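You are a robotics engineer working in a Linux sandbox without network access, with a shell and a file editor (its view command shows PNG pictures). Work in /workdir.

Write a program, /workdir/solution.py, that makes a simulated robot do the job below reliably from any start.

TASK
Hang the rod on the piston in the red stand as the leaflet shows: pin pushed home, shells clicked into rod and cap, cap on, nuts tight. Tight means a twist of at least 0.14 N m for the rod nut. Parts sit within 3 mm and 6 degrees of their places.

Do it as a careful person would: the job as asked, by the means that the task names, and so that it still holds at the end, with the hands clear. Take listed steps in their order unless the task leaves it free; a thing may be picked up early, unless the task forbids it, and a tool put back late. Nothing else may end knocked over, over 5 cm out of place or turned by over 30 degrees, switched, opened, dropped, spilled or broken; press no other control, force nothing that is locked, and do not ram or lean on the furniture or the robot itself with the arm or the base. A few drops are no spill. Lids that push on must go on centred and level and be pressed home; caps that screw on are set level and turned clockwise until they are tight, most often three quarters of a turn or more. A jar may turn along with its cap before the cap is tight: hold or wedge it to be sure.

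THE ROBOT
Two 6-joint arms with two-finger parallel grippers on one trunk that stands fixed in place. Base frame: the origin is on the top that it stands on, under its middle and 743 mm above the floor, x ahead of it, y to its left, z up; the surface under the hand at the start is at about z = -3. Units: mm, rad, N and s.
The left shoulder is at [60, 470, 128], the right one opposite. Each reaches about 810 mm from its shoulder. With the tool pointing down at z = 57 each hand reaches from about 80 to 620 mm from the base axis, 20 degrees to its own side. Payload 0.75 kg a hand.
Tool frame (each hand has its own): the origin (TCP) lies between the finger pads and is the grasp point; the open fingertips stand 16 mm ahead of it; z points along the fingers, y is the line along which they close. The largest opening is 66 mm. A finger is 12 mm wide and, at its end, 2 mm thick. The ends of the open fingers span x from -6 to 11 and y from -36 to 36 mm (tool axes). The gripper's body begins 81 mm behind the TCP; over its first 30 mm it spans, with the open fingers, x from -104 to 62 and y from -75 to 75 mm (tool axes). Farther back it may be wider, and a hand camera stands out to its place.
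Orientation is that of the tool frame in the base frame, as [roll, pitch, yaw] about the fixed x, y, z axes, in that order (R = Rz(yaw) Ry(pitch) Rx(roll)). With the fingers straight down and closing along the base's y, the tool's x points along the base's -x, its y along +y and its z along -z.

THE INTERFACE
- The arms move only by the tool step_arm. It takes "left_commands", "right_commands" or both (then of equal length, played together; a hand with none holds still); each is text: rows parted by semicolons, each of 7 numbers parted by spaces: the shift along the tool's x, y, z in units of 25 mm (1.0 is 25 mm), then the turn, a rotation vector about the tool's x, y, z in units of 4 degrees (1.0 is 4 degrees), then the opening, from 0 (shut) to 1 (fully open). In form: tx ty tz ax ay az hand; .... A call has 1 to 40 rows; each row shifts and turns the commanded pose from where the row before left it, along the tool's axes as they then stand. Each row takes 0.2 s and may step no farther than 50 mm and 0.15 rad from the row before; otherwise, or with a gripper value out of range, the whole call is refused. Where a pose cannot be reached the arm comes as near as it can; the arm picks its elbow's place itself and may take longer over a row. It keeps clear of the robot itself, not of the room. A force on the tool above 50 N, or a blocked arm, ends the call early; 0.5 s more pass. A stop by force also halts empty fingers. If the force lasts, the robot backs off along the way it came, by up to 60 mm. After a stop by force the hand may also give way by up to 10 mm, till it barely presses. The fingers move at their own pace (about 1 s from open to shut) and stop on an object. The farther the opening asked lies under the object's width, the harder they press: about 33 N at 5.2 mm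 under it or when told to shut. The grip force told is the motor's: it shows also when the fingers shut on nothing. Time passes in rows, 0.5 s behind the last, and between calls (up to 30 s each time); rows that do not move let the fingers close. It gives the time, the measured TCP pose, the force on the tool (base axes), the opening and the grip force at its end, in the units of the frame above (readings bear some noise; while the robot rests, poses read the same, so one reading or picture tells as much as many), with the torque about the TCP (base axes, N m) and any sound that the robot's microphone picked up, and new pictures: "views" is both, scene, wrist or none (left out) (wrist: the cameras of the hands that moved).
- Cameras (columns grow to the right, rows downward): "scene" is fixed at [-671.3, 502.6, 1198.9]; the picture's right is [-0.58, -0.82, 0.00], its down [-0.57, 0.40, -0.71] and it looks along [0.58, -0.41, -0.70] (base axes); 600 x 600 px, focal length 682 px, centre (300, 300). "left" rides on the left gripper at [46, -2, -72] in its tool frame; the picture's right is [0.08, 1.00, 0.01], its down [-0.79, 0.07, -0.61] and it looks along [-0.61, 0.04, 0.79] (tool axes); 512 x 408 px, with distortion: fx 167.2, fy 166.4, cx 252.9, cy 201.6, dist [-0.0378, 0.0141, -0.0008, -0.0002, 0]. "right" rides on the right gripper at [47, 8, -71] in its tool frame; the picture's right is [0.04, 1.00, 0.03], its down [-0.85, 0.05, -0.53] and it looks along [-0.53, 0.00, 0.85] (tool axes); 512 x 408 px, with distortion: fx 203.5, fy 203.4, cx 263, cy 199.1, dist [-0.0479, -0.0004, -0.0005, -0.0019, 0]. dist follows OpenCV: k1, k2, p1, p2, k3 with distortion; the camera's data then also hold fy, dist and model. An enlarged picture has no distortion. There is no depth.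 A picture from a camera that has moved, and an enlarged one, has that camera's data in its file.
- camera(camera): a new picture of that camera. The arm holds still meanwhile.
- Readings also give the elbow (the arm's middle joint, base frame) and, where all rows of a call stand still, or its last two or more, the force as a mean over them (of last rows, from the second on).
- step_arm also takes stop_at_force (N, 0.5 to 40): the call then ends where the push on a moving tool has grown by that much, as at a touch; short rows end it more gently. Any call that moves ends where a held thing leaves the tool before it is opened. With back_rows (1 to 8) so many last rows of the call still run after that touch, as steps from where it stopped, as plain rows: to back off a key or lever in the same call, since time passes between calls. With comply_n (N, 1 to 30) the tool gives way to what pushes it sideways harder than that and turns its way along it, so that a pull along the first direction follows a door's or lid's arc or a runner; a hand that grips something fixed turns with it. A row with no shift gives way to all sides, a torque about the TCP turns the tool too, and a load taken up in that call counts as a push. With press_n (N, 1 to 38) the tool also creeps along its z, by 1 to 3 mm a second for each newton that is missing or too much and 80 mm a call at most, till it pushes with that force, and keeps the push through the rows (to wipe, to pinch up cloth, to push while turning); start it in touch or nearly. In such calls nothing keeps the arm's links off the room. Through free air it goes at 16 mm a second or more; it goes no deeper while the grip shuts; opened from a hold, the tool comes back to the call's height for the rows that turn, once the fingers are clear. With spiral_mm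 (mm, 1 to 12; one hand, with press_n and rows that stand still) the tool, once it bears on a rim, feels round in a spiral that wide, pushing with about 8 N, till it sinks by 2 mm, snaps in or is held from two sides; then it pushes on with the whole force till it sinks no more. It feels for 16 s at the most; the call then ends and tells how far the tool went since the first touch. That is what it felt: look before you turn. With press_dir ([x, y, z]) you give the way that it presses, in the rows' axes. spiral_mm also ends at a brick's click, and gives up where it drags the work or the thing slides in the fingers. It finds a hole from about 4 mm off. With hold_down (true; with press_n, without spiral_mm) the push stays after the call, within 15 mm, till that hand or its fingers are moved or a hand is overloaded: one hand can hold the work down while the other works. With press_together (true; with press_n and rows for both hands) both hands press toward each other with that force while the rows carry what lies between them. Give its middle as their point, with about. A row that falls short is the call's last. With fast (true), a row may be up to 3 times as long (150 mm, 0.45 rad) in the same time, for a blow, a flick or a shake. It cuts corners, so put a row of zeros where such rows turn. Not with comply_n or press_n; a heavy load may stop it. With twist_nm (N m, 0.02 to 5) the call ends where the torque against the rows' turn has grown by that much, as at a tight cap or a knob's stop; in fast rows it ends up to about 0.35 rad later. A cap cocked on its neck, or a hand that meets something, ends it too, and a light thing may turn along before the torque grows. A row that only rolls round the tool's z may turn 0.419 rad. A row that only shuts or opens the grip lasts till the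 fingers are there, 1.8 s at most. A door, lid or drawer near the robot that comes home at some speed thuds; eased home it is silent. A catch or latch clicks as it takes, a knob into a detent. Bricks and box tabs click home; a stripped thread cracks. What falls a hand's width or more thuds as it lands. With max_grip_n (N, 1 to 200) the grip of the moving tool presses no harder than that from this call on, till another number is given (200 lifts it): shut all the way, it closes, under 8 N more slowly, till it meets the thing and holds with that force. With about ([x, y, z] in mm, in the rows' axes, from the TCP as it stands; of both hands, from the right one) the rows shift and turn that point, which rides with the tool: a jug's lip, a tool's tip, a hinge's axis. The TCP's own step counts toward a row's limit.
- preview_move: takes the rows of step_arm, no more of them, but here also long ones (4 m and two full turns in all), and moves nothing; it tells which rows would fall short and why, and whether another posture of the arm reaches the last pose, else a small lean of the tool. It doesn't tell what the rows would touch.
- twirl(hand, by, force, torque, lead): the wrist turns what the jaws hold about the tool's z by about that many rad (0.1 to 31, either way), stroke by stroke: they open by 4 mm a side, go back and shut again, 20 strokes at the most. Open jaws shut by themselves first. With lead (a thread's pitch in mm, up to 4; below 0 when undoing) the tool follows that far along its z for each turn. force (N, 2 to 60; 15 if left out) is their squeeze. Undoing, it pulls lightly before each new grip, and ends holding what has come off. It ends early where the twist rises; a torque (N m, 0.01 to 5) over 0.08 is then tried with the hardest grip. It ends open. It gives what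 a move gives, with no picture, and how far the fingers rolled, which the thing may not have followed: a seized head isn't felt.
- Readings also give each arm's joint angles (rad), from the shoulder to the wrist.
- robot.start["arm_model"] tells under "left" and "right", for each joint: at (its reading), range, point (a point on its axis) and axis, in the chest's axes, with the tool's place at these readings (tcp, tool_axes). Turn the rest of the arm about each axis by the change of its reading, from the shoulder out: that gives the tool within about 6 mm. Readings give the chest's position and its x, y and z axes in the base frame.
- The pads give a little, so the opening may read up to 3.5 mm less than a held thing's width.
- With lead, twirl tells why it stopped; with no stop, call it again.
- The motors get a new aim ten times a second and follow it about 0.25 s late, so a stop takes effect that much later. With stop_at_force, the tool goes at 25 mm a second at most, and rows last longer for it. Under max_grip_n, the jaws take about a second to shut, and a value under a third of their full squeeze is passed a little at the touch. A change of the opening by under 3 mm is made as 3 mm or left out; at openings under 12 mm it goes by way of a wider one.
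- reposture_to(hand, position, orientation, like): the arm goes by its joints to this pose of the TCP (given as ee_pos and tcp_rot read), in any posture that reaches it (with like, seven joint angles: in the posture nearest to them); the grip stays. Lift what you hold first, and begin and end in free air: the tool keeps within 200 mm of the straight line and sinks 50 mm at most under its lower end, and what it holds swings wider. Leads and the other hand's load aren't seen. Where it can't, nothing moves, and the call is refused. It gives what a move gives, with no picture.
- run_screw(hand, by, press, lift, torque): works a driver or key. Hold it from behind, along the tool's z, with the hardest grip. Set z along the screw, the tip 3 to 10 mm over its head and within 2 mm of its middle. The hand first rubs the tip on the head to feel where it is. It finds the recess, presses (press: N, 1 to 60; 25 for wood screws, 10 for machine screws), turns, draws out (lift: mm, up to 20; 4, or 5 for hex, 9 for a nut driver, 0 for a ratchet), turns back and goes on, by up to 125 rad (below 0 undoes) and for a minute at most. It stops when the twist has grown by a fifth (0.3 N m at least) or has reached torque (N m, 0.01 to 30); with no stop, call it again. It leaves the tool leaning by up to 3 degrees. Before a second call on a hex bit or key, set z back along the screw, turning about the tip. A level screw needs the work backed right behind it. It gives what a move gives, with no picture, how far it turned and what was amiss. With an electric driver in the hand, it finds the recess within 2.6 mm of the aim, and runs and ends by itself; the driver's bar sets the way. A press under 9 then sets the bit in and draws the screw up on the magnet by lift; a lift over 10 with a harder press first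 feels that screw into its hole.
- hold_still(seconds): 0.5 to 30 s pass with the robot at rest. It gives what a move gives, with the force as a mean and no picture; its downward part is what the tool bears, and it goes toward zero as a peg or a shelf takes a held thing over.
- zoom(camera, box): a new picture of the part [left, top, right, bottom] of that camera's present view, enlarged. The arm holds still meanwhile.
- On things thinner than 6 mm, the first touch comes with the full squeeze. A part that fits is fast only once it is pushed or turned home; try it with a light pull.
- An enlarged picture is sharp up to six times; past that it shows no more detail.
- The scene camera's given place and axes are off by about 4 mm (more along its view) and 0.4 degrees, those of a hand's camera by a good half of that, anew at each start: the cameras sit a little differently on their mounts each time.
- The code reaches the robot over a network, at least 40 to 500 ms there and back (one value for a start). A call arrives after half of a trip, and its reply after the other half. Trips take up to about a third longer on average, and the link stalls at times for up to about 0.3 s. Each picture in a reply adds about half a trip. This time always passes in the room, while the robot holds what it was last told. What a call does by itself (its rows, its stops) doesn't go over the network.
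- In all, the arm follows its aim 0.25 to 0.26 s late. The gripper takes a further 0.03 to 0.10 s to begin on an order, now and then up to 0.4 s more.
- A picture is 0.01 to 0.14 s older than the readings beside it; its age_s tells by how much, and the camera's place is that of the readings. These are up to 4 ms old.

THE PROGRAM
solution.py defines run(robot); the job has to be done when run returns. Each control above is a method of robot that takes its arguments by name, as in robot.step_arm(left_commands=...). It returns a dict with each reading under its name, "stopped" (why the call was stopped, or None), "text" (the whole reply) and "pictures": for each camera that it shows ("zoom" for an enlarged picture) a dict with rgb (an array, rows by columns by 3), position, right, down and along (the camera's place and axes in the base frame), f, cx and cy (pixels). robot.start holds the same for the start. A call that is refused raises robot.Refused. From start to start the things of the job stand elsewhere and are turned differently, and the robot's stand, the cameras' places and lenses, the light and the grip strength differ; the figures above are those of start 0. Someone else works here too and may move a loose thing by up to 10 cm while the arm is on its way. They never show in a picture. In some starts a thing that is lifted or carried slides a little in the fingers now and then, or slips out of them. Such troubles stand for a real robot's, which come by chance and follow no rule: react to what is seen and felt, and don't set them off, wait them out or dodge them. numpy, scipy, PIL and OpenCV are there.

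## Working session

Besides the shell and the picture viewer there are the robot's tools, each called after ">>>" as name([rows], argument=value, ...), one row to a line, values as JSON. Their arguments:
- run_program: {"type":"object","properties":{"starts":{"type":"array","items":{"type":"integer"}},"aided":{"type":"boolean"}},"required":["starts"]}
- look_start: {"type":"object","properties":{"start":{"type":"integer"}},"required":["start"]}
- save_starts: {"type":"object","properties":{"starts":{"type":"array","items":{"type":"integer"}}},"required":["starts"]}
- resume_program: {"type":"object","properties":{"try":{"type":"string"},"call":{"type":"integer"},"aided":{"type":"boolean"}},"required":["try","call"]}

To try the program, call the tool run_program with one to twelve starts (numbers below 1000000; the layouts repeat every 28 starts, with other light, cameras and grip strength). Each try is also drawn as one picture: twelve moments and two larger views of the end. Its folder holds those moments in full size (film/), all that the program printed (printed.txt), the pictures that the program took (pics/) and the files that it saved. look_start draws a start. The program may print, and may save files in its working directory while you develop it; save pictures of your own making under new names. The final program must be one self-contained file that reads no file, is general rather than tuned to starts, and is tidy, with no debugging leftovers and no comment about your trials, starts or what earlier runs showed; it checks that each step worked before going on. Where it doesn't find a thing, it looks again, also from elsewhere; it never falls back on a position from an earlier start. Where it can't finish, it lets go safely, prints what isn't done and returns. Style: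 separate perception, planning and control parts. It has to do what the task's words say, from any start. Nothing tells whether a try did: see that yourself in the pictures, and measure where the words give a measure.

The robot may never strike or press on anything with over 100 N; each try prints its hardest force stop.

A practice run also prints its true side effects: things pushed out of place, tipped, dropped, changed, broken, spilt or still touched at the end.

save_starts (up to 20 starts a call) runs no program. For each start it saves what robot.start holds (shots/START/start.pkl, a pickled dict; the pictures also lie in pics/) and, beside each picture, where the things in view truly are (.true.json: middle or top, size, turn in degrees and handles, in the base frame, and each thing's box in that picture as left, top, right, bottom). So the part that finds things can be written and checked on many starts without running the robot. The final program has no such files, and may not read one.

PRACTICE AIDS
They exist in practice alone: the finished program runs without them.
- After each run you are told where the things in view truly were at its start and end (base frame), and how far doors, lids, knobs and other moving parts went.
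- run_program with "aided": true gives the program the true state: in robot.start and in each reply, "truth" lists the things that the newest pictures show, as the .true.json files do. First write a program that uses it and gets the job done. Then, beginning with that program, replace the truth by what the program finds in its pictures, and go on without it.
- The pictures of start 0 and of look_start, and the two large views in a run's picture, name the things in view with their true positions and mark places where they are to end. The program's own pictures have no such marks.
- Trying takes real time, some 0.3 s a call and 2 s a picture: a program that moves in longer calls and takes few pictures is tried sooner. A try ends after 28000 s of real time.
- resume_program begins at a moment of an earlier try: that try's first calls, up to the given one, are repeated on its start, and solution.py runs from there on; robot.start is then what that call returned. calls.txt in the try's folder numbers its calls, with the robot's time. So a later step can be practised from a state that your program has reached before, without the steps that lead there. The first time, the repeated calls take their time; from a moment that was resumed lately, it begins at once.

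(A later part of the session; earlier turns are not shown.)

```bash
cd /workdir && cat src/12_edges.py src/13_parts.py src/14_search.py
```

```text
FAINT, CLEAR = 0.2, 0.3  # scores of a fit that may be right, and of one that can be trusted


class EdgeSearch:
    """Contours that a view shows near a body's edges, and how those edges move with the body's pose."""

    def __init__(self, fit, index):
        view, T = fit.views[index], fit.T
        points, tangents = fit.shape.seen(view, T)
        self.index, self.points, self.count = index, points, len(points)
        if not self.count:
            return
        arms = (points - fit.pivot) * fit.size
        world = apply(T, fit.pivot + arms)
        self.uv = view.project(world)
        lens = np.stack([view.project(world + 0.01 * axis) - self.uv for axis in T[:3, :3].T], axis=2) / 0.01
        along = np.einsum('nij,nj->ni', lens, tangents)
        self.normals = unit(along) @ np.array([[0, 1], [-1, 0]])
        across = np.einsum('ni,nij->nj', self.normals, lens)
        self.J = np.column_stack([across, np.cross(arms, across), np.sum(arms * across, axis=1)])
        self.pixel = np.median(view.pixel_size(world))
        self.length = np.minimum(norm(along) * self.pixel, 1)
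        reach = 2.5 * norm(self.J @ fit.doubt).mean() + (0.4 + 2.5 * fit.slack) / self.pixel
        self.find_contours(view, int(np.clip(reach, 3, 70)) + 2)

    def find_contours(self, view, reach):
        """Keeps the four best contours across each edge point: their offsets in pixels and their strengths."""
        steps = np.arange(-reach, reach + 1)
        grid = (self.uv[:, None] + steps[:, None] * self.normals[:, None]).astype(np.float32)
        field = cv2.remap(view.contours(), grid, None, cv2.INTER_LINEAR)
        u, v = self.normals.T[..., None]
        profile = np.sqrt(np.maximum(field[..., 0] * (u * u - v * v) + field[..., 1] * 2 * u * v, 0))
        a, b, c = profile[:, :-2], profile[:, 1:-1], profile[:, 2:]
        peaks = np.where((b > a) & (b >= c), b, 0)
        best = np.argsort(-peaks * np.exp(-(steps[1:-1] / reach) ** 2), axis=1)[:, :4]
        offsets = steps[1:-1] + np.clip((c - a) / np.maximum(4 * b - 2 * a - 2 * c, 1e-6), -0.5, 0.5)
        self.offsets, peaks = np.take_along_axis(offsets, best, 1), np.take_along_axis(peaks, best, 1)
        self.strengths = peaks ** 2 / (peaks ** 2 + 1) * (0.6 + 0.4 * peaks / (peaks + 4))

    def support(self, moves, width):
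        """How well each contour suits edges moved by so many pixels."""
        return self.strengths * np.exp(-0.5 * ((self.offsets - moves[..., None]) / width) ** 2)

    def rate(self, moves, width):
        """Summed support for many sets of moves."""
        table = self.support(np.arange(-80, 81)[:, None], max(width / self.pixel, 1)).max(-1) * self.length
        rows = np.clip(moves + 80.5, 0, 160).astype(int)
        return table[rows, np.arange(self.count)].sum(1)


class Fit:
    """The pose at which a body's edges lie on the contours of some views.

    The spread gives the doubt in the first guess: three shifts and three turns, along the body's
    axes and about a pivot, and its size. Each view may itself be off by slack mm; the views come
    back set right. The score is the share of the edges that were found.
    """

    def __init__(self, shape, views, T, spread, slack=0.3, pivot=None):
        self.shape, self.views, self.slack = shape, list(views), slack
        self.pivot = shape.middle if pivot is None else np.asarray(pivot, float)
        self.spread = np.r_[spread, 1e-5][:7]
        self.x, self.doubt, self.slides = np.zeros(7), np.diag(self.spread), np.zeros((len(views), 2))
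        self.T, self.size, self.score, self.count = T, 1., 0., 0
        for stage in (self.explore, self.explore, self.register, self.refine, self.refine):
            searches = [EdgeSearch(self, index) for index in range(len(views))]
            self.searches = [s for s in searches if s.count >= 8]
            if not self.searches:
                return
            self.x = self.x + stage()
            self.T = T @ shift(self.pivot) @ twist(self.x) @ shift(-self.pivot)
            self.size = 1 + self.x[6]

    def explore(self):
        """Random search that closes in on the best supported pose."""
        random = np.random.default_rng(0)
        mean, root, length = np.zeros(7), self.doubt, sum(s.length.sum() for s in self.searches)
        for _ in range(4):
            trials = mean + random.standard_normal((300, 7)) @ root.T
            width = max(0.3 * np.mean([norm(s.J @ root).mean() * s.pixel for s in self.searches]), self.slack)
            merit = sum(s.rate(trials @ s.J.T, width) for s in self.searches) / length
            best = trials[np.argsort(0.004 * norm((self.x + trials) / self.spread) ** 2 - merit)[:20]]
            mean = np.average(best, axis=0, weights=1 / np.arange(1, 21))
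            root = np.linalg.cholesky(np.cov(best.T) * 0.8 + root @ root.T * 0.06)
        self.doubt = np.linalg.cholesky(root @ root.T + self.doubt @ self.doubt.T * 0.04)
        return mean

    def register(self):
        """Slides each view on its own to where it suits the body best."""
        grid = np.mgrid[-2.5:2.6:0.25, -2.5:2.6:0.25].reshape(2, -1).T
        for s in self.searches:
            slides = grid * self.slack / s.pixel
            merit = s.rate(slides @ s.normals.T, 0.3) / s.length.sum() - 0.006 * norm(grid) ** 2
            self.slide(s.index, slides[np.argmax(merit)])
        return np.zeros(7)

    def slide(self, index, pixels):
        self.views[index] = self.views[index].slid(pixels)
        self.slides[index] += pixels

    def seen_by(self, index):
        """The body's pose if one of the views was right all along."""
        view = self.views[index]
        return shift(view.T[:3, :2] @ self.slides[index] * view.pixel_size(apply(self.T, self.pivot))) @ self.T

    def refine(self):
        """Least squares on the nearest contours."""
        so_far = np.concatenate([self.x] + [self.slides[s.index] for s in self.searches])
        n = len(so_far)
        prior = 1 / np.r_[self.spread, np.repeat([self.slack / s.pixel for s in self.searches], 2)] ** 2
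        step = np.zeros(n)
        for width in (2.5, 2.5, 1.8, 1.3, 1, 1):
            H, g, found = np.diag(prior), -prior * so_far, 0
            for i, s in enumerate(self.searches):
                J = np.pad(s.J, ((0, 0), (0, n - 7)))
                J[:, 7 + 2 * i:9 + 2 * i] = s.normals
                noise = np.hypot(0.6, 0.12 / s.pixel)
                support = s.support(J @ step, width * noise)
                offsets = s.offsets[np.arange(s.count), support.argmax(1)]
                s.found = support.max(1) * s.length
                weighted = J.T * s.found * min(1, 60 / s.count) / noise ** 2
                H, g, found = H + weighted @ J, g + weighted @ offsets, found + s.found.sum()
            step = np.linalg.solve(H, g)
        for s, pixels in zip(self.searches, step[7:].reshape(-1, 2)):
            self.slide(s.index, pixels)
        self.count = sum(s.length.sum() for s in self.searches)
        self.score = found / self.count
        self.doubt = np.linalg.cholesky(np.linalg.inv(H)[:7, :7])
        return step[:7]
# Measures of a kit of size 1. Each part's x runs along the pin; z points from the piston to the nuts.
BORE_HEIGHT, BOSS_FACE = 41.9, 30.9
ROD_LENGTH, STUD_OFFSET, STUD_TOP = 124.5, 30.35, 157.6
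PIN_HALF, PIN_RADIUS = 29.9, 9.45
SHELL_RADIUS, LUG_HEIGHT, CAP_HEIGHT = 22.8, 23.6, 30.7
NUT_HEIGHT, PLATE_HEIGHT = 12.1, 12.


def both_sides(solids):
    return [solid for side in (-1, 1) for solid in solids(side)]


def stand_solids():
    """The stand with the piston, from the bench up. The pin goes in along +x, up to the circlip."""
    bore = (0, BORE_HEIGHT)
    jaw = [(49.8, 91.7), (49.8, 109.5), (16.7, 109.5), (13.7, 106.5), (13.7, 97.6)]
    return [Prism(2, (1.4, 10.55), oblong(-54.7, 54.7, -74.6, 74.6)),
            Prism(2, (11.3, 22.8), arc(46.3), arc(38.9)),
            Prism(0, (BOSS_FACE, 32.25), arc(10.8, centre=bore), arc(7.55, centre=bore))] + both_sides(lambda s: [
                Prism(0, (11.7 * s, BOSS_FACE * s), mirrored([(20.85, 27.2), (20.85, 51.7), (11.05, 58.35)]),
                      arc(10.75, centre=bore)),
                Prism(2, (27.2, 65.7), arc(37.9, 37.5 * s, 142.5 * s) + arc(33.7, 142.5 * s, 37.5 * s)),
                Prism(0, (-12, 12), [(s * y, z) for y, z in jaw]),
                Prism(2, (11.3, 109.5), oblong(-11.8, 11.8, 49.9 * s, 61.65 * s)),
                *[Prism(2, (13.4, 17.7), hexagon(5.05, (x, 63.7 * s))) for x in (-43.8, 43.8)]])


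def rod_solids():
    """The rod, from the middle of its small end."""
    big_end = [(13.7, 90.8), (22.8, 96.3), (37.9, 108.5), (37.9, ROD_LENGTH)] + arc(22.85, 0, -90, (0, ROD_LENGTH))
    return [Prism(0, (-11.05, 11.05), arc(13.05), arc(10.6)),
            Prism(0, (-10.4, 10.4), mirrored(big_end)),
            Prism(0, (-3, 3), mirrored([(7.05, 11), (10.7, 90.8)]))] + both_sides(lambda s: [
                Prism(0, (-8.95, 8.95), [(7.05 * s, 11), (10 * s, 9), (13.7 * s, 90.8), (10.7 * s, 90.8)]),
                Prism(2, (ROD_LENGTH, 142.5), arc(3.8, centre=(0, STUD_OFFSET * s))),
                Prism(2, (142.5, 156.6), arc(3.8, centre=(0, STUD_OFFSET * s)))])


def pin_solids():
    return [Prism(0, (-28.95, 28.95), arc(PIN_RADIUS)), Prism(0, (-PIN_HALF, PIN_HALF), arc(8.47), arc(5.3))]


def shell_solids():
    """A shell, from the middle of its circle, open toward +z."""
    return [Prism(0, (-9.5, 9.5), arc(SHELL_RADIUS, 0, -180) + arc(20.7, -180, 0))]


def cap_solids():
    """The cap, placed like a shell."""
    ring = mirrored([(11.1, -CAP_HEIGHT), (22.9, -20.5)] + arc(22.85, 0, -90))
    return [Prism(0, (-10.45, 10.45), ring)] + both_sides(lambda s: [
        Prism(2, (-LUG_HEIGHT, 0), mirrored([(10.35, 22.9 * s), (10.35, 35 * s), (6.9, 37.75 * s)]),
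              arc(4.2, centre=(0, STUD_OFFSET * s)))])


def nut_solids():
    """A nut, from the underside of its flange. The fingers find it narrowest along x."""
    return [Prism(2, (0, 1.5), arc(7.55), arc(4.1)), Prism(2, (1.5, NUT_HEIGHT), arc(6.9)[::4], arc(4.1))]


def box_solid(low, high):
    return Hull(corners(low, high))


def leaflet_solids():
    """The leaning sheet and its foot, from the middle of their common edge; the reader looks along +x."""
    return [Hull([(x + d, y, z) for x, z in ((0, 0), (147, 260)) for d in (0, 2) for y in (-206, 206)]),
            box_solid((0, -206, 0), (189, 206, 1))]


def tray_solids():
    return [box_solid((-19, -48, 0), (19, 48, 3))] + both_sides(lambda s: [
        box_solid((-11.1, 25.0 * s, 3), (11.1, 38.0 * s, 10.0)), box_solid((-11.0, 38.5 * s, 3), (11.0, 43.5 * s, 17.0))])


def cradle_solids():
    return [box_solid((-10, -80, 0), (10, 80, 3))] + both_sides(lambda s: [
        Prism(0, (-5, 5), np.add(mirrored([(23, 3), (23, 23), (0, 6)]), (42 * s, 0)))])


def pin_rest_solids():
    return [box_solid((-33.5, -17, 0), (33.5, 17, 3))] + both_sides(lambda s: [
        box_solid((19.5 * s, -11, 3), (25.5 * s, 11, 16))])


def finger_solid(side, width=0., margin=0.):
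    """The front of a finger in the tool's frame."""
    outline = [(-1.6 - margin, 15.35 + margin, -0.15, 1.5), (8.5 + margin, 15.35 + margin, -0.15, 1.5),
               (17 + margin, -28, 4.45, 21), (-17.9 - margin, -28, 4.45, 21)]
    return Hull([(x, side * (width / 2 + y), z) for x, z, inner, outer in outline
                 for y in (inner - margin / 2, outer + margin)])


TIP = np.array([3.45, 0, 15.35])
FINGERS = {side: Shape(finger_solid(side, margin=0.8),
                       Hull([(x, side * y, z) for x, z in ((-19, -28), (19, -28), (29, -44), (29, -75), (-28, -75),
                                                           (-28, -50)) for y in (4.5, 27)])) for side in (-1, 1)}
PALM = Shape(box_solid((-20, -77, -102), (20, 77, -73)), box_solid((-116, -23, -140), (13, 23, -94)),
             box_solid((-35, -35, -220), (35, 35, -133)))
HAND_CAMERA = Shape(box_solid((-10, -10, -20), (10, 30, -1)))
LINK = Shape(box_solid((-32, -32, -30), (32, 32, 330)))
ARM_BASE = Shape(box_solid((-200, -100, -20), (100, 100, 60)))
MAST = Shape(Prism(2, (0, 500), arc(18)))
MAST_POSE = frame([-156, 0, 470], EY, [0, 0, 100])
MAST_FOOT = Shape(Prism(2, (0, 1), arc(55.3)), Prism(2, (1, 45), arc(50)), box_solid((-34, -34, 45), (34, 34, 64.5)),
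                  Prism(2, (64.5, 85), arc(32)), box_solid((-22, -22, 91), (22, 22, 101.5)))


class Part:
    """A thing on the bench and where it was last known to be."""

    def __init__(self, name, solids, weight=0., balance=(0, 0, 0), twins=(), rests=()):
        self.name, self.solids = name, solids
        self.twins = [np.eye(4), *twins]  # turns after which it looks the same
        self.rests = list(rests) or [np.eye(4)]  # the ways in which it can lie, the most usual first
        self.unit_load = weight, np.array(balance, float)
        self.T, self.base, self.seat = None, None, None
        self.resize(1.)
        self.turn_doubt = 6 / norm(self.shape.high - self.shape.low)

    def resize(self, size):
        self.size, self.shape = size, Shape(*self.solids, size=size)
        self.weight, self.balance = self.unit_load[0] * size ** 3, self.unit_load[1] * size
        points = self.shape.edges[:, 0]
        self.outline = points[np.unique(np.round(points / 9), axis=0, return_index=True)[1]]

    def corners(self):
        return apply(self.T, self.shape.corners)

    def middle(self):
        return apply(self.T, self.shape.middle)

    def lying(self, rest, height=0.):
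        """Its pose when it lies in one of its ways, with its middle over the origin."""
        x, y, _ = apply(rest, self.shape.middle)
        return shift([-x, -y, height - apply(rest, self.shape.corners)[:, 2].min()]) @ rest

    def ways(self, count=None):
        """Its poses in the most usual ways to lie, on the bench and on a plate or a rest."""
        return [self.lying(rest, height) for rest in self.rests[:count] for height in (0, PLATE_HEIGHT * self.size)]

    def nearest(self, T):
        """Of the poses that look like T, the one most like its own."""
        return min((T @ twin for twin in self.twins), key=lambda option: gap(option, self.T)[1])

    def offset(self, T):
        """Its shift and turn from pose T, in the axes of that pose."""
        return min((untwist(inv(T) @ self.T @ twin) for twin in self.twins), key=lambda x: norm(x[3:]))

    def mount(self, base):
        """From now on it moves with another part, or with none."""
        self.base, self.seat = base, base and inv(base.T) @ self.T


def lying_spread(T, length, angle):
    """The doubt in a pose, along its own axes, for a thing that can only have slid over the bench."""
    upright = np.abs(T[2, :3]) > 0.7
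    return np.r_[np.where(upright, 0.5, length), np.where(upright, angle, 0.02)]


class Kit:
    """The parts of the job. They all come in one size."""

    def __init__(self):
        half_turn = [turn(2, np.pi)]
        upright, flat, overturned = (turn(1, angle * DEG) for angle in (0, 90, 180))
        self.size = 1.
        self.leaflet = Part('leaflet', leaflet_solids())
        self.tray = Part('tray', tray_solids(), twins=half_turn)
        self.cradle = Part('cradle', cradle_solids(), twins=half_turn)
        self.pin_rest = Part('pin rest', pin_rest_solids(), twins=half_turn)
        self.stand = Part('stand', stand_solids(), twins=half_turn)
        self.rod = Part('rod', rod_solids(), 3.5, (0, 0, 78), half_turn, [flat])
        self.pin = Part('pin', pin_solids(), 0.9, rests=[upright, flat],
                        twins=[turn(2, i * np.pi) @ turn(0, i // 2 * 15 * DEG) for i in range(1, 48)])
        self.cap = Part('cap', cap_solids(), 1.6, (0, 0, -17), half_turn, [upright, flat, overturned])
        self.shells = [Part('shell', shell_solids(), 0.2, (0, 0, -14), half_turn, [upright, flat, overturned])
                       for _ in range(2)]
        self.nuts = [Part('nut', nut_solids(), 0.1, (0, 0, 6), [turn(2, i * np.pi / 3) for i in range(1, 6)],
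                          [upright, flat, overturned]) for _ in range(2)]
        self.fixed = [self.stand, self.tray, self.cradle, self.pin_rest]
        self.loose = [self.rod, self.pin, self.cap, *self.shells, *self.nuts]

    def resize(self, size):
        self.size = size
        for part in self.fixed + self.loose:
            part.resize(size)

    def bore(self):
        return self.stand.T @ shift(EZ * BORE_HEIGHT * self.size)

    def big_end(self):
        """The big end's middle in the rod's frame."""
        return shift(EZ * ROD_LENGTH * self.size)

    def stud(self, side, height=STUD_TOP):
        """A place on a stud in the rod's frame."""
        return shift(np.array([0, side * STUD_OFFSET, height]) * self.size)
class Search:
    """Combs the bench for a part, by the level edges on which several views agree."""

    CELL, LAYER, SECTORS = 2, 3, 12  # mm a cell, mm between heights, directions of edges

    def __init__(self, bench, views):
        self.bench, self.views, self.layers = bench, views, {}
        self.size = tuple(n // self.CELL for n in bench.SIZE)
        self.fields = [self.field(view) for view in views]

    def cells(self, points):
        return (np.asarray(points)[..., :2] - self.bench.CORNER + 0.5) / self.CELL - 0.5

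    def points(self, cells):
        return self.bench.points((np.asarray(cells) + 0.5) * self.CELL - 0.5)

    def field(self, view):
        """A view from above: its edges as doubled-angle vectors times its weight, and that weight."""
        image = blur(self.bench.flatten(view, np.sqrt(view.rgb + np.float32(10))), 0.7)
        gx, gy = cv2.Sobel(image, -1, 1, 0), cv2.Sobel(image, -1, 0, 1)
        field = cv2.resize(np.dstack([(gx * gx - gy * gy).sum(2), 2 * (gx * gy).sum(2)]), self.size)
        weight = cv2.erode(cv2.resize(self.bench.sharpness(view), self.size), np.ones((3, 3)))
        coarse = cv2.resize(weight, None, fx=0.2, fy=0.2) > 0
        coarse[coarse] = ~view.hidden(self.points(np.argwhere(coarse)[:, ::-1] * 5 + 2) + 10 * EZ)
        weight *= cv2.resize(coarse.astype(np.float32), self.size)
        usual = np.percentile(norm(field[weight > 0]), 80) if weight.any() else 1
        return np.dstack([field * (weight / (norm(field) + np.float32(usual)))[..., None], weight])

    def layer(self, index):
        """For each direction, how surely there is an edge in each cell at one height."""
        if index not in self.layers:
            total = 0
            for view, field in zip(self.views, self.fields):
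                share = index * self.LAYER / (view.T[2, 3] - self.bench.z)
                shrink = np.column_stack([np.eye(2) * (1 - share), self.cells(view.T[:3, 3]) * share])
                total = total + cv2.warpAffine(field, shrink, self.size)
            mean = total[..., :2] / (total[..., 2:] + np.float32(0.1))
            turns = np.arange(self.SECTORS, dtype=np.float32) * np.float32(2 * np.pi / self.SECTORS)
            maps = [np.maximum(mean[..., 0] * np.cos(a) + mean[..., 1] * np.sin(a) - 0.3 * norm(mean), 0) for a in turns]
            self.layers[index] = [cv2.convertScaleAbs(m + cv2.dilate(m, None), alpha=180) for m in maps]
        return self.layers[index]

    def stencil(self, shape, T):
        """Level edge points, with their directions, that show from above when a body has pose T."""
        shown = []
        for x, y in hexagon(200):
            eye = apply(inv(T), (x, y, 500))
            edges = shape.facing(eye)
            shown.append(edges[~shape.blocks(edges[:, 0], eye), :2])
        edges = np.concatenate(shown)
        points, tangents = apply(T, edges[:, 0]), edges[:, 1] @ T[:3, :3].T
        level = np.flatnonzero((np.abs(tangents[:, 2]) < 0.8) & (points[:, 2] < 66))
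        chosen = np.random.default_rng(0).choice(level, 120)
        return points[chosen], np.arctan2(tangents[chosen, 1], tangents[chosen, 0])

    def sweep(self, part, rest, window):
        """For each cell of a window, the best merit of a part lying there, and the turn that gives it."""
        points, headings = self.stencil(part.shape, rest)
        radius = norm(points[:, :2]).max()
        repeats = sum((rest @ twin @ inv(rest))[2, 2] > 0.99 for twin in part.twins)
        low, high = window
        best, turns = np.zeros((2, *(high - low)[::-1]), np.float32)
        for angle in np.linspace(0, 2 * np.pi / repeats, int(1.5 * radius / repeats) + 1, endpoint=False):
            offsets = np.round(points @ rot(2, angle).T / [self.CELL, self.CELL, self.LAYER]).astype(int)
            sectors = np.round((headings + angle + np.pi / 2) / np.pi * self.SECTORS).astype(int) % self.SECTORS
            merit = np.zeros(best.shape, np.uint16)
            for offset, sector in zip(offsets, sectors):
                (x0, y0), (x1, y1) = np.maximum(low + offset[:2], 0), np.minimum(high + offset[:2], self.size)
                x, y = low + offset[:2]
                merit[y0 - y:y1 - y, x0 - x:x1 - x] += self.layer(offset[2])[sector][y0:y1, x0:x1]
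            turns[merit > best] = angle
            best = np.maximum(best, merit)
        return best / 255 / len(points), turns

    def taken(self, bodies, height):
        """The cells in which some bodies, given as (shape, pose), reach through a height."""
        mask = np.zeros(self.size[::-1], np.uint8)
        for shape, T in bodies:
            for low, high in shape.boxes:
                points = apply(T, corners(low - 2, high + 2))
                if points[:, 2].min() < self.bench.z + height < points[:, 2].max():
                    cv2.fillConvexPoly(mask, cv2.convexHull(np.round(self.cells(points)).astype(np.int32)), 1)
        return mask > 0

    def guesses(self, part, rests, bodies, near, reach, count):
        """The likeliest (merit, pose) of a part within reach of a place."""
        window = np.clip(self.cells(np.add(near[:2], [[-reach], [reach]])), [[0, 0], [9, 9]],
                         np.subtract(self.size, [[9], [0]])).astype(int)
        (x0, y0), (x1, y1) = window
        extent, found = norm(part.shape.high - part.shape.low), []
        covered = cv2.resize(grow(grow(self.bench.bare, -25), 50).astype(np.uint8), self.size) if extent > 400 else 0
        for rest in rests:
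            merit, turns = self.sweep(part, rest, window)
            merit[(self.taken(bodies, apply(rest, part.shape.middle)[2]) | (covered > 0))[y0:y1, x0:x1]] = 0
            for _ in range(count):
                _, peak, _, cell = cv2.minMaxLoc(merit)
                found.append((peak, pose(rot(2, turns[cell[::-1]]), self.points(window[0] + cell)) @ rest))
                cv2.circle(merit, cell, int(4 + extent / 12), 0, -1)
        return sorted(found, key=lambda guess: -guess[0])[:count]

    def best_views(self, part, T, count):
        """The views that show most of a part at pose T."""
        column, row = np.clip(self.cells(apply(T, part.outline)), 0, np.subtract(self.size, 1)).astype(int).T
        weights = np.array([field[row, column, 2].mean() for field in self.fields])
        return [self.views[i] for i in np.argsort(-weights)[:count] if weights[i] > 0]

    def candidates(self, part, rests, bodies, near=(0, 0), reach=2000, count=8, growth=1e-5):
        """Fits of a part that lies in one of some ways beside other bodies, the likeliest first.

        growth is the doubt in its size.
        """
        rated = []
        for merit, T in self.guesses(part, rests, bodies, near, reach, count):
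            spread = np.r_[lying_spread(T, 2, 0.06), growth]
            spread[:3] += np.ptp(part.shape.corners, axis=0) * growth * [0.1, 0.7, 0] + 0.5
            fit = Fit(part.shape, self.best_views(part, T, 5 if growth < 0.01 else 10), T, spread, 0.5,
                      None if growth < 0.01 else (0, 0, 0))
            rated.append((merit + fit.score, fit))
        return [fit for _, fit in sorted(rated, key=lambda pair: -pair[0])]
```

```bash
cd /workdir && cat src/20_kinematics.py src/21_calibration.py src/22_space.py
```

```text
# ======================================================================================
# PLANNING
# ======================================================================================

class Kinematics:
    """One arm as its motors know it. The left arm's angles are mirrored to match the right's."""

    FLANGE = np.array([[0, 0, 1], [0, 1, 0], [-1, 0, 0.]])

    def __init__(self, hand, start):
        model = start['arm_model'][hand]
        points = np.array(model['point'])
        self.hand = hand
        self.sign = np.array([-1, 1, 1, -1, 1, -1.]) if hand == 'left' else np.ones(6)
        self.shoulder = points[1] + start['chest position']
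        upper = points[3] - points[1]
        self.upper = norm(upper)
        self.fore = norm(points[5] - points[3])
        self.reach = norm(model['tcp'] - points[5])
        heading = rot(2, model['at'][0] * self.sign[0])[:, 0]
        self.crank = np.arctan2(upper @ heading, upper[2]) - model['at'][1]
        self.low, self.high = np.delete(model['range'], 2, axis=0).T

    def chain(self, q):
        """The tool's pose, and a point on each joint's axis with that axis."""
        R1 = rot(2, q[0])
        elbow = self.shoulder + R1 @ rot(1, q[1] + self.crank)[:, 2] * self.upper
        R3 = R1 @ rot(1, q[1] + q[2] - np.pi / 2)
        wrist = elbow + R3[:, 0] * self.fore
        R4 = R3 @ rot(0, q[3])
        R5 = R4 @ rot(1, q[4])
        T = pose(R5 @ rot(0, q[5]) @ self.FLANGE, wrist + R5[:, 0] * self.reach)
        points = np.array([self.shoulder, self.shoulder, elbow, wrist, wrist, wrist])
        return T, points, np.array([EZ, R1[:, 1], R1[:, 1], R3[:, 0], R4[:, 1], R5[:, 0]])

    def fk(self, q):
        return self.chain(q)[0]

    def jacobian(self, q, point=(0, 0, 0)):
        T, points, axes = self.chain(q)
        return np.vstack([np.cross(axes, apply(T, point) - points).T, axes.T])

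    def gravity(self, q):
        """Rough torques (N m) of the arm's own weight."""
        T, points, axes = self.chain(q)
        links = ((0.79, points[1] + (points[2] - points[1]) * 0.87, 2),
                 (0.73, points[2] + (points[3] - points[2]) * 0.62, 3),
                 (0.95, points[3] + T[:3, 2] * 85 - T[:3, 0] * 8, 6))
        torque = np.zeros(6)
        for mass, centre, n in links:
            lever = (centre - points[:n]) * mass * 9.81e-3
            torque[:n] += lever[:, 0] * axes[:n, 1] - lever[:, 1] * axes[:n, 0]
        return torque

    def ik(self, T, bend=1):
        """Joint angles for a tool pose, with the wrist bent down (1) or up (-1); None when too far."""
        w = T[:3, 3] - self.reach * T[:3, 2] - self.shoulder
        a, b, d = self.upper, self.fore, norm(w)
        if not 60 < d < a + b - 0.5:
            return None
        q1 = np.arctan2(w[1], w[0])
        q2 = (np.arctan2(np.hypot(w[0], w[1]), w[2]) - self.crank
              - np.arccos((a * a + d * d - b * b) / (2 * a * d)))
        q3 = np.arccos((d * d - a * a - b * b) / (2 * a * b)) + self.crank
        M = bend * (rot(2, q1) @ rot(1, q2 + q3 - np.pi / 2)).T @ T[:3, :3] @ self.FLANGE.T
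        return np.array([q1, q2, q3, np.arctan2(M[1, 0], -M[2, 0]),
                         bend * np.arccos(np.clip(bend * M[0, 0], -1, 1)), np.arctan2(M[0, 1], M[0, 2])])

    def within_limits(self, q, margin=0.05):
        return q is not None and bool(np.all((q > self.low + margin) & (q < self.high - margin)))

    def read(self, reply):
        """Joint angles from a reply; the finer position reading sharpens the rounded angles."""
        q = np.delete(reply[self.hand + '_joint angles'], 2) * self.sign
        T, F = self.read_pose(reply), self.fk(q)
        error = np.r_[T[:3, 3] - F[:3, 3], untwist(pose(T[:3, :3] @ F[:3, :3].T))[3:]]
        weight = np.repeat([0.012, 1], 3)
        A = np.vstack([self.jacobian(q) * weight[:, None], np.eye(6)])
        return q + np.linalg.lstsq(A, np.r_[error * weight, np.zeros(6)], rcond=None)[0]

    def read_pose(self, reply):
        R = Rotation.from_euler('xyz', reply[self.hand + '_tcp_rot']).as_matrix()
        return pose(R, reply[self.hand + '_ee_pos'])
class Calibration:
    """Where an arm's hand and camera truly are for given joint readings, learnt from pictures."""

    # Expected sizes of: joint offsets, joint gains, bending per N m, the camera's seat (shift, turn).
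    SPREAD = np.r_[[0.015] * 3, [0.05] * 3, [0.003] * 6, [0.003] * 3, [0.01] * 3, [2.] * 3, [0.005] * 3]
    # Scatter of the joints that the model cannot explain.
    PLAY = np.array([0.0006, 0.0005, 0.0005, 0.001, 0.001, 0.001])

    def __init__(self, kinematics, seat):
        self.kin = kinematics
        self.told_seat = seat
        self.x, self.certainty = np.zeros(len(self.SPREAD)), np.eye(len(self.SPREAD))

    def error(self, q, x=None):
        p = (self.x if x is None else x) * self.SPREAD
        return p[:6] + p[6:12] * q + p[12:18] * self.kin.gravity(q)

    def seat(self, x=None):
        """The camera's pose in the tool's frame."""
        return self.told_seat @ twist(((self.x if x is None else x) * self.SPREAD)[18:])

    def tool(self, q, x=None):
        return self.kin.fk(q + self.error(q, x))

    def reading(self, T, bend=1):
        """The joint readings at which the tool truly has this pose, or None."""
        true = self.kin.ik(T, bend)
        if not self.kin.within_limits(true, -0.1):
            return None
        q = true - self.error(true - self.x[:6] * self.SPREAD[:6])
        return q if self.kin.within_limits(q) else None

    def camera_misfit(self, q, camera, information):
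        """The misfit, as a function of the unknowns, with a camera pose that was found on the bench."""
        axes = (self.kin.fk(q) @ self.told_seat)[:3, :3].T
        J = np.kron(np.eye(2), axes) @ self.kin.jacobian(q, self.told_seat[:3, 3]) * self.PLAY
        scatter = J @ J.T + 4 * np.linalg.inv(information.T @ information) + np.diag(np.repeat([0.1, 3e-4], 3) ** 2)
        weight = np.linalg.inv(np.linalg.cholesky(scatter))
        return lambda x, remap=np.asarray: weight @ untwist(inv(self.tool(q, x) @ self.seat(x)) @ remap(camera))

    def fingertip_misfit(self, seen):
        """The misfit with the fingertips' place as seen in the camera's own axes."""
        return lambda x: (apply(self.seat(x), seen) - TIP) / 0.2

    def doubts(self, x):
        return self.certainty @ (x - self.x)

    def learn(self, misfit):
        """Takes in one observation, unless it is far from all that is known."""
        fit = least_squares(lambda x: np.r_[self.doubts(x), misfit(x)], self.x, method='lm', ftol=1e-4)
        if fit.cost < 40:
            self.x, self.certainty = fit.x, np.linalg.qr(fit.jac, mode='r')
        return fit.cost < 40


def tie_bench_to_arms(bench, sightings):
    """Shifts, turns and scales the bench map to suit both arms' kinematics, and calibrates them.

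    sightings gives, for each calibration, its (joint readings, located view, information).
    """
    spread = np.array([25, 25, 10, 0.015, 0.015])
    misfits = {c: [c.camera_misfit(q, view.T, information) for q, view, information in rows]
               for c, rows in sightings.items()}

    def remap(g):
        dx, dy, dz, yaw, growth = g * spread
        origin = np.array([200, 0, bench.z])
        return lambda T: (pose(rot(2, yaw), origin + [dx, dy, dz])
                          @ pose(T[:3, :3], (T[:3, 3] - origin) * (1 + growth)))

    def residuals(x):
        rows = [x[:5]]
        for c, own in zip(misfits, np.split(x[5:], len(misfits))):
            rows += [c.doubts(own)] + [misfit(own, remap(x[:5])) for misfit in misfits[c]]
        return np.concatenate(rows)

    start = np.concatenate([np.zeros(5)] + [c.x for c in misfits])
    start = least_squares(residuals, start, method='lm', ftol=1e-2).x
    g = least_squares(residuals, start, loss='soft_l1', f_scale=3, max_nfev=6).x[:5]
    for view in bench.views:
        view.T = remap(g)(view.T)
    bench.z += g[2] * spread[2]
    for c, rows in sightings.items():
        for q, view, information in rows:
            c.learn(c.camera_misfit(q, view.T, information))
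def block(T, low, high, radius=0.):
    """A box at pose T, widened by a radius round its own z."""
    middle = (np.array(low) + high) / 2
    return np.r_[inv(T @ shift(middle))[:3].ravel(), high - middle, radius]


def part_blocks(part):
    if part.name != 'leaflet':
        return [block(part.T, *box) for box in part.shape.boxes]
    (top, half, height), depth = part.shape.boxes[0, 1], part.shape.high[0]
    sheet = part.T @ turn(1, np.arctan2(top, height))
    return [block(sheet, (-4, -half - 4, 0), (12, half + 4, np.hypot(top, height) + 4)),
            block(part.T, (top / 2, -half, 0), (depth, half, height / 2)),
            block(part.T, (top * 0.8, -half, 0), (depth, half, height * 0.8)), block(part.T, *part.shape.boxes[1])]


def robot_blocks(foot, shoulders):
    """The mast, whose foot has the given pose, and the arms' bases."""
    blocks = [block(foot, (0, 0, -20), (0, 0, 45), 50), block(foot, (-29, -29, 0), (29, 29, 65), 5),
              block(foot, (0, 0, 0), (0, 0, 102), 32), block(foot @ MAST_POSE, (0, 0, 0), (0, 0, 800), 18)]
    for x, y, _ in shoulders:
        at = shift([x, y, 0])
        blocks += [block(at, (-20, -7, 0), (12, 7, 84), 98), block(at, (0, 0, 0), (0, 0, 97), 92),
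                   block(at, (0, 0, 0), (0, 0, 160), 55), block(at, (-200, -105, -20), (105, 105, 12))]
    return blocks


def block_distances(blocks, balls):
    """Clearance between each ball (x, y, z, radius) and each block."""
    frames = blocks[:, :12].reshape(-1, 4)
    d = np.abs(balls[:, :3] @ frames[:, :3].T + frames[:, 3]).reshape(len(balls), -1, 3) - blocks[:, 12:15]

    def join(a, b):
        return np.where((a > 0) & (b > 0), np.sqrt(a * a + b * b), np.maximum(a, b))
    return join(join(d[..., 0], d[..., 1]) - blocks[:, 15], d[..., 2]) - balls[:, 3:]


def ball_clearance(a, b):
    return np.min(cdist(a[:, :3], b[:, :3]) - a[:, 3:] - b[:, 3], initial=1000)


def placed(T, balls):
    return np.column_stack([apply(T, balls[:, :3]), balls[:, 3]])


def finger_balls(width):
    """Points on the fingers' edges, in the tool's frame."""
    z = np.array([15.35, 8, 0, -9, -19, -30, -42, -55])
    xs = [np.interp(z, [-50, -34, 15.35], x) for x in ([-27, -20.5, -1.6], [0, 0, 3.5], [28.5, 19, 8.5])]
    inner, outer = 0.1 * (15.35 - z), np.interp(z, [-55, -33, 15.35], [27.5, 24, 1.5])
    lines = [(xs[0], inner), (xs[2], inner)] + [(x, outer) for x in xs]
    return np.vstack([np.column_stack([x, side * (width / 2 + y), z, (15.35 - z) / 25])
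                      for side in (-1, 1) for x, y in lines])


def hand_balls(seat):
    """The gripper's rail, motor, camera bracket and camera, in the tool's frame."""
    return np.array([(x, y, -88, 20) for x in (-8, 8) for y in np.linspace(-64, 64, 7)]
                    + [(x, y, -99, 16) for x in (-26, 20) for y in (-35, 0, 35)]
                    + [(-22, 0, -115, 31), (0, 0, -118, 30), (-55, 0, -122, 23)]
                    + [(x, y, z, 23) for x, z in ((-78, -121), (-100, -112)) for y in (-9, 9)]
                    + [(*apply(seat, [0, 0, -11]), 16)])


def link_balls(points, T):
    """The wrist, the forearm and the upper arm."""
    shoulder, elbow, wrist = points[1:4]
    runs = ((wrist + T[:3, 2] * 50, wrist, [42] * 3), (wrist * 0.85 + elbow * 0.15, elbow, [38, 38, 32, 32, 32, 36, 50]),
            (elbow * 0.85 + shoulder * 0.15, elbow * 0.4 + shoulder * 0.6, [40] * 4))
    return np.vstack([np.column_stack([np.linspace(a, b, len(radii)), radii]) for a, b, radii in runs])


class Space:
    """What one arm has to keep clear of.

    Only the fingers and the load may come up to the blocks that are there to be touched.
    """

    SWEEP = np.array([520, 520, 420, 220, 220, 120])  # mm that the hand moves per rad of each joint

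    def __init__(self, arm, blocks, touched, balls):
        self.cal, self.kin, self.shunned = arm.cal, arm.kin, arm.shunned
        self.blocks, self.hard, self.balls = np.array(blocks + touched), len(blocks), balls
        self.guarded = np.array(robot_blocks(np.eye(4), [self.kin.shoulder]))
        self.hand, self.fingers, self.tips = hand_balls(arm.cal.seat()), None, None

    def gripping(self, width, load=()):
        """This space for fingers at some width, with the points of a load in the tool's frame."""
        space = copy.copy(self)
        space.fingers = finger_balls(width)
        space.tips = np.vstack([space.fingers, np.pad(np.reshape(load, (-1, 3)), ((0, 0), (0, 1)))])
        return space

    def body(self, q, true=True):
        """Balls that cover the hand, the links, and the fingers with their load."""
        T, points, _ = self.kin.chain(q + self.cal.error(q) if true else q)
        return placed(T, self.hand), link_balls(points, T), placed(T, self.tips if true else self.fingers)

    def clearance(self, q):
        """The least room round the arm; the robot guards its own body by the uncorrected readings."""
        hand, links, tips = self.body(q)
        own = ball_clearance(np.vstack([hand, tips]), links[3:]) - 10
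        return min(block_distances(self.blocks, np.vstack([hand, links[:-2]])).min(),
                   block_distances(self.blocks[:self.hard], tips).min(),
                   3 * block_distances(self.guarded, np.vstack(self.body(q, False)[::2])).min() - 6,
                   ball_clearance(np.vstack([hand, links, tips]), self.balls), 3 * own)

    def strain(self, q):
        """Cost of a posture: near the joints' ends, with a straight wrist, stretched out or unlucky before."""
        room = np.minimum(q - self.kin.low, self.kin.high - q)
        return (np.sum(np.maximum(1 - room / 0.25, 0)) * 2 + np.interp(abs(q[4]), [0.2, 0.25, 0.45], [99, 3, 0])
                + max(0.9 - q[2], 0) * 3 + 0.15 * abs(q[3]) + 0.05 * abs(q[5]) + 0.2 * (q[4] < 0)
                + sum(3 * np.exp(-norm(q - bad) / 0.4) for bad in self.shunned))

    def least_strain(self, T):
        postures = (self.kin.ik(T, bend) for bend in (1, -1))
        return min((self.strain(q) for q in postures if self.kin.within_limits(q)), default=np.inf)

    def rate(self, poses):
        """Cost of passing through some tool poses in one posture, and the joints at the first."""
        best = np.inf, None
        for bend in (1, -1):
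            joints = list(itertools.takewhile(lambda q: q is not None, (self.cal.reading(T, bend) for T in poses)))
            if len(joints) < len(poses) or np.abs(np.diff(joints, axis=0)).max(initial=0) > 0.8:
                continue
            cost = max(self.strain(q) for q in joints)
            if cost < best[0]:
                room = min(self.clearance(q) for q in joints)
                cost += 6 * np.exp(-room / 5) + 0.5 * np.exp(-room / 25)
                if room > -4 and cost < best[0]:
                    best = cost, joints[0]
        return best

    def route(self, start, goal, margin=22):
        """Corners of a clear path through joint space; it needs less room close to its ends."""
        ends = [(q, self.clearance(q) - 3) for q in (start, goal)]

        def reach(a, b):
            """The farthest clear point on the way from a to b."""
            length, done, last = max(norm((b - a) * self.SWEEP), 1e-6), 0., a
            while True:
                q = b if done >= length else a + (b - a) * done / length
                spare = self.clearance(q) - min([margin] + [c + 0.1 * norm((q - e) * self.SWEEP) for e, c in ends])
                if spare < 0:
                    return last
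                if q is b:
                    return b
                done, last = done + max(spare, 7), q if abs(q[4]) > 0.2 else last

        corners_ = self.connect(start, goal, reach)
        route = [start]
        while len(corners_) > 1:
            skip = next(i for i in range(len(corners_) - 1, 0, -1) if i == 1 or reach(corners_[0], corners_[i]) is corners_[i])
            corners_ = corners_[skip:]
            route.append(corners_[0])
        return route

    def connect(self, start, goal, reach):
        """Grows a tree of clear moves from each end until the two meet."""
        if reach(start, goal) is goal:
            return [start, goal]
        random = np.random.default_rng(1)
        trees = [[start]], [[goal]]
        for attempt in range(240):
            near, far = trees[attempt % 2], trees[1 - attempt % 2]
            if attempt < 6:
                end = near[0][0]
                aim = self.cal.reading(shift(EZ * 50 * (1 + attempt // 2)) @ self.cal.tool(end), np.sign(end[4]))
            else:
                aim = start + (goal - start) * random.random() - np.array([0, 0.5, 0.1, 0, 0, 0]) * random.random()
                aim = aim + random.standard_normal(6) * (0.1 + attempt / 200)
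            if not self.kin.within_limits(aim, 0.1) or abs(aim[4]) < 0.2:
                continue
            grown = []
            for tree in (near, far):
                branch = min(tree, key=lambda path: norm((path[-1] - aim) * self.SWEEP))
                aim = reach(branch[-1], aim)
                grown.append(branch + [aim])
                tree.append(grown[-1])
            if grown[0][-1] is grown[1][-1]:
                path = grown[0] + grown[1][-2::-1]
                return path if path[0] is start else path[::-1]
        raise Failed(f'the {self.kin.hand} arm finds no clear way')


def eased(route):
    """Rows of joint angles along a route, slow at each corner."""
    rows = []
    for a, b in zip(route, route[1:]):
        count = int(max(norm((b - a) * Space.SWEEP) / 34, np.abs(b - a).max() / 0.1)) + 2
        t = np.linspace(0, 1, count + 1)[1:]
        rows += list(a + np.outer(0.35 * t + 0.65 * (1 - np.cos(np.pi * t)) / 2, b - a))
    return rows
```

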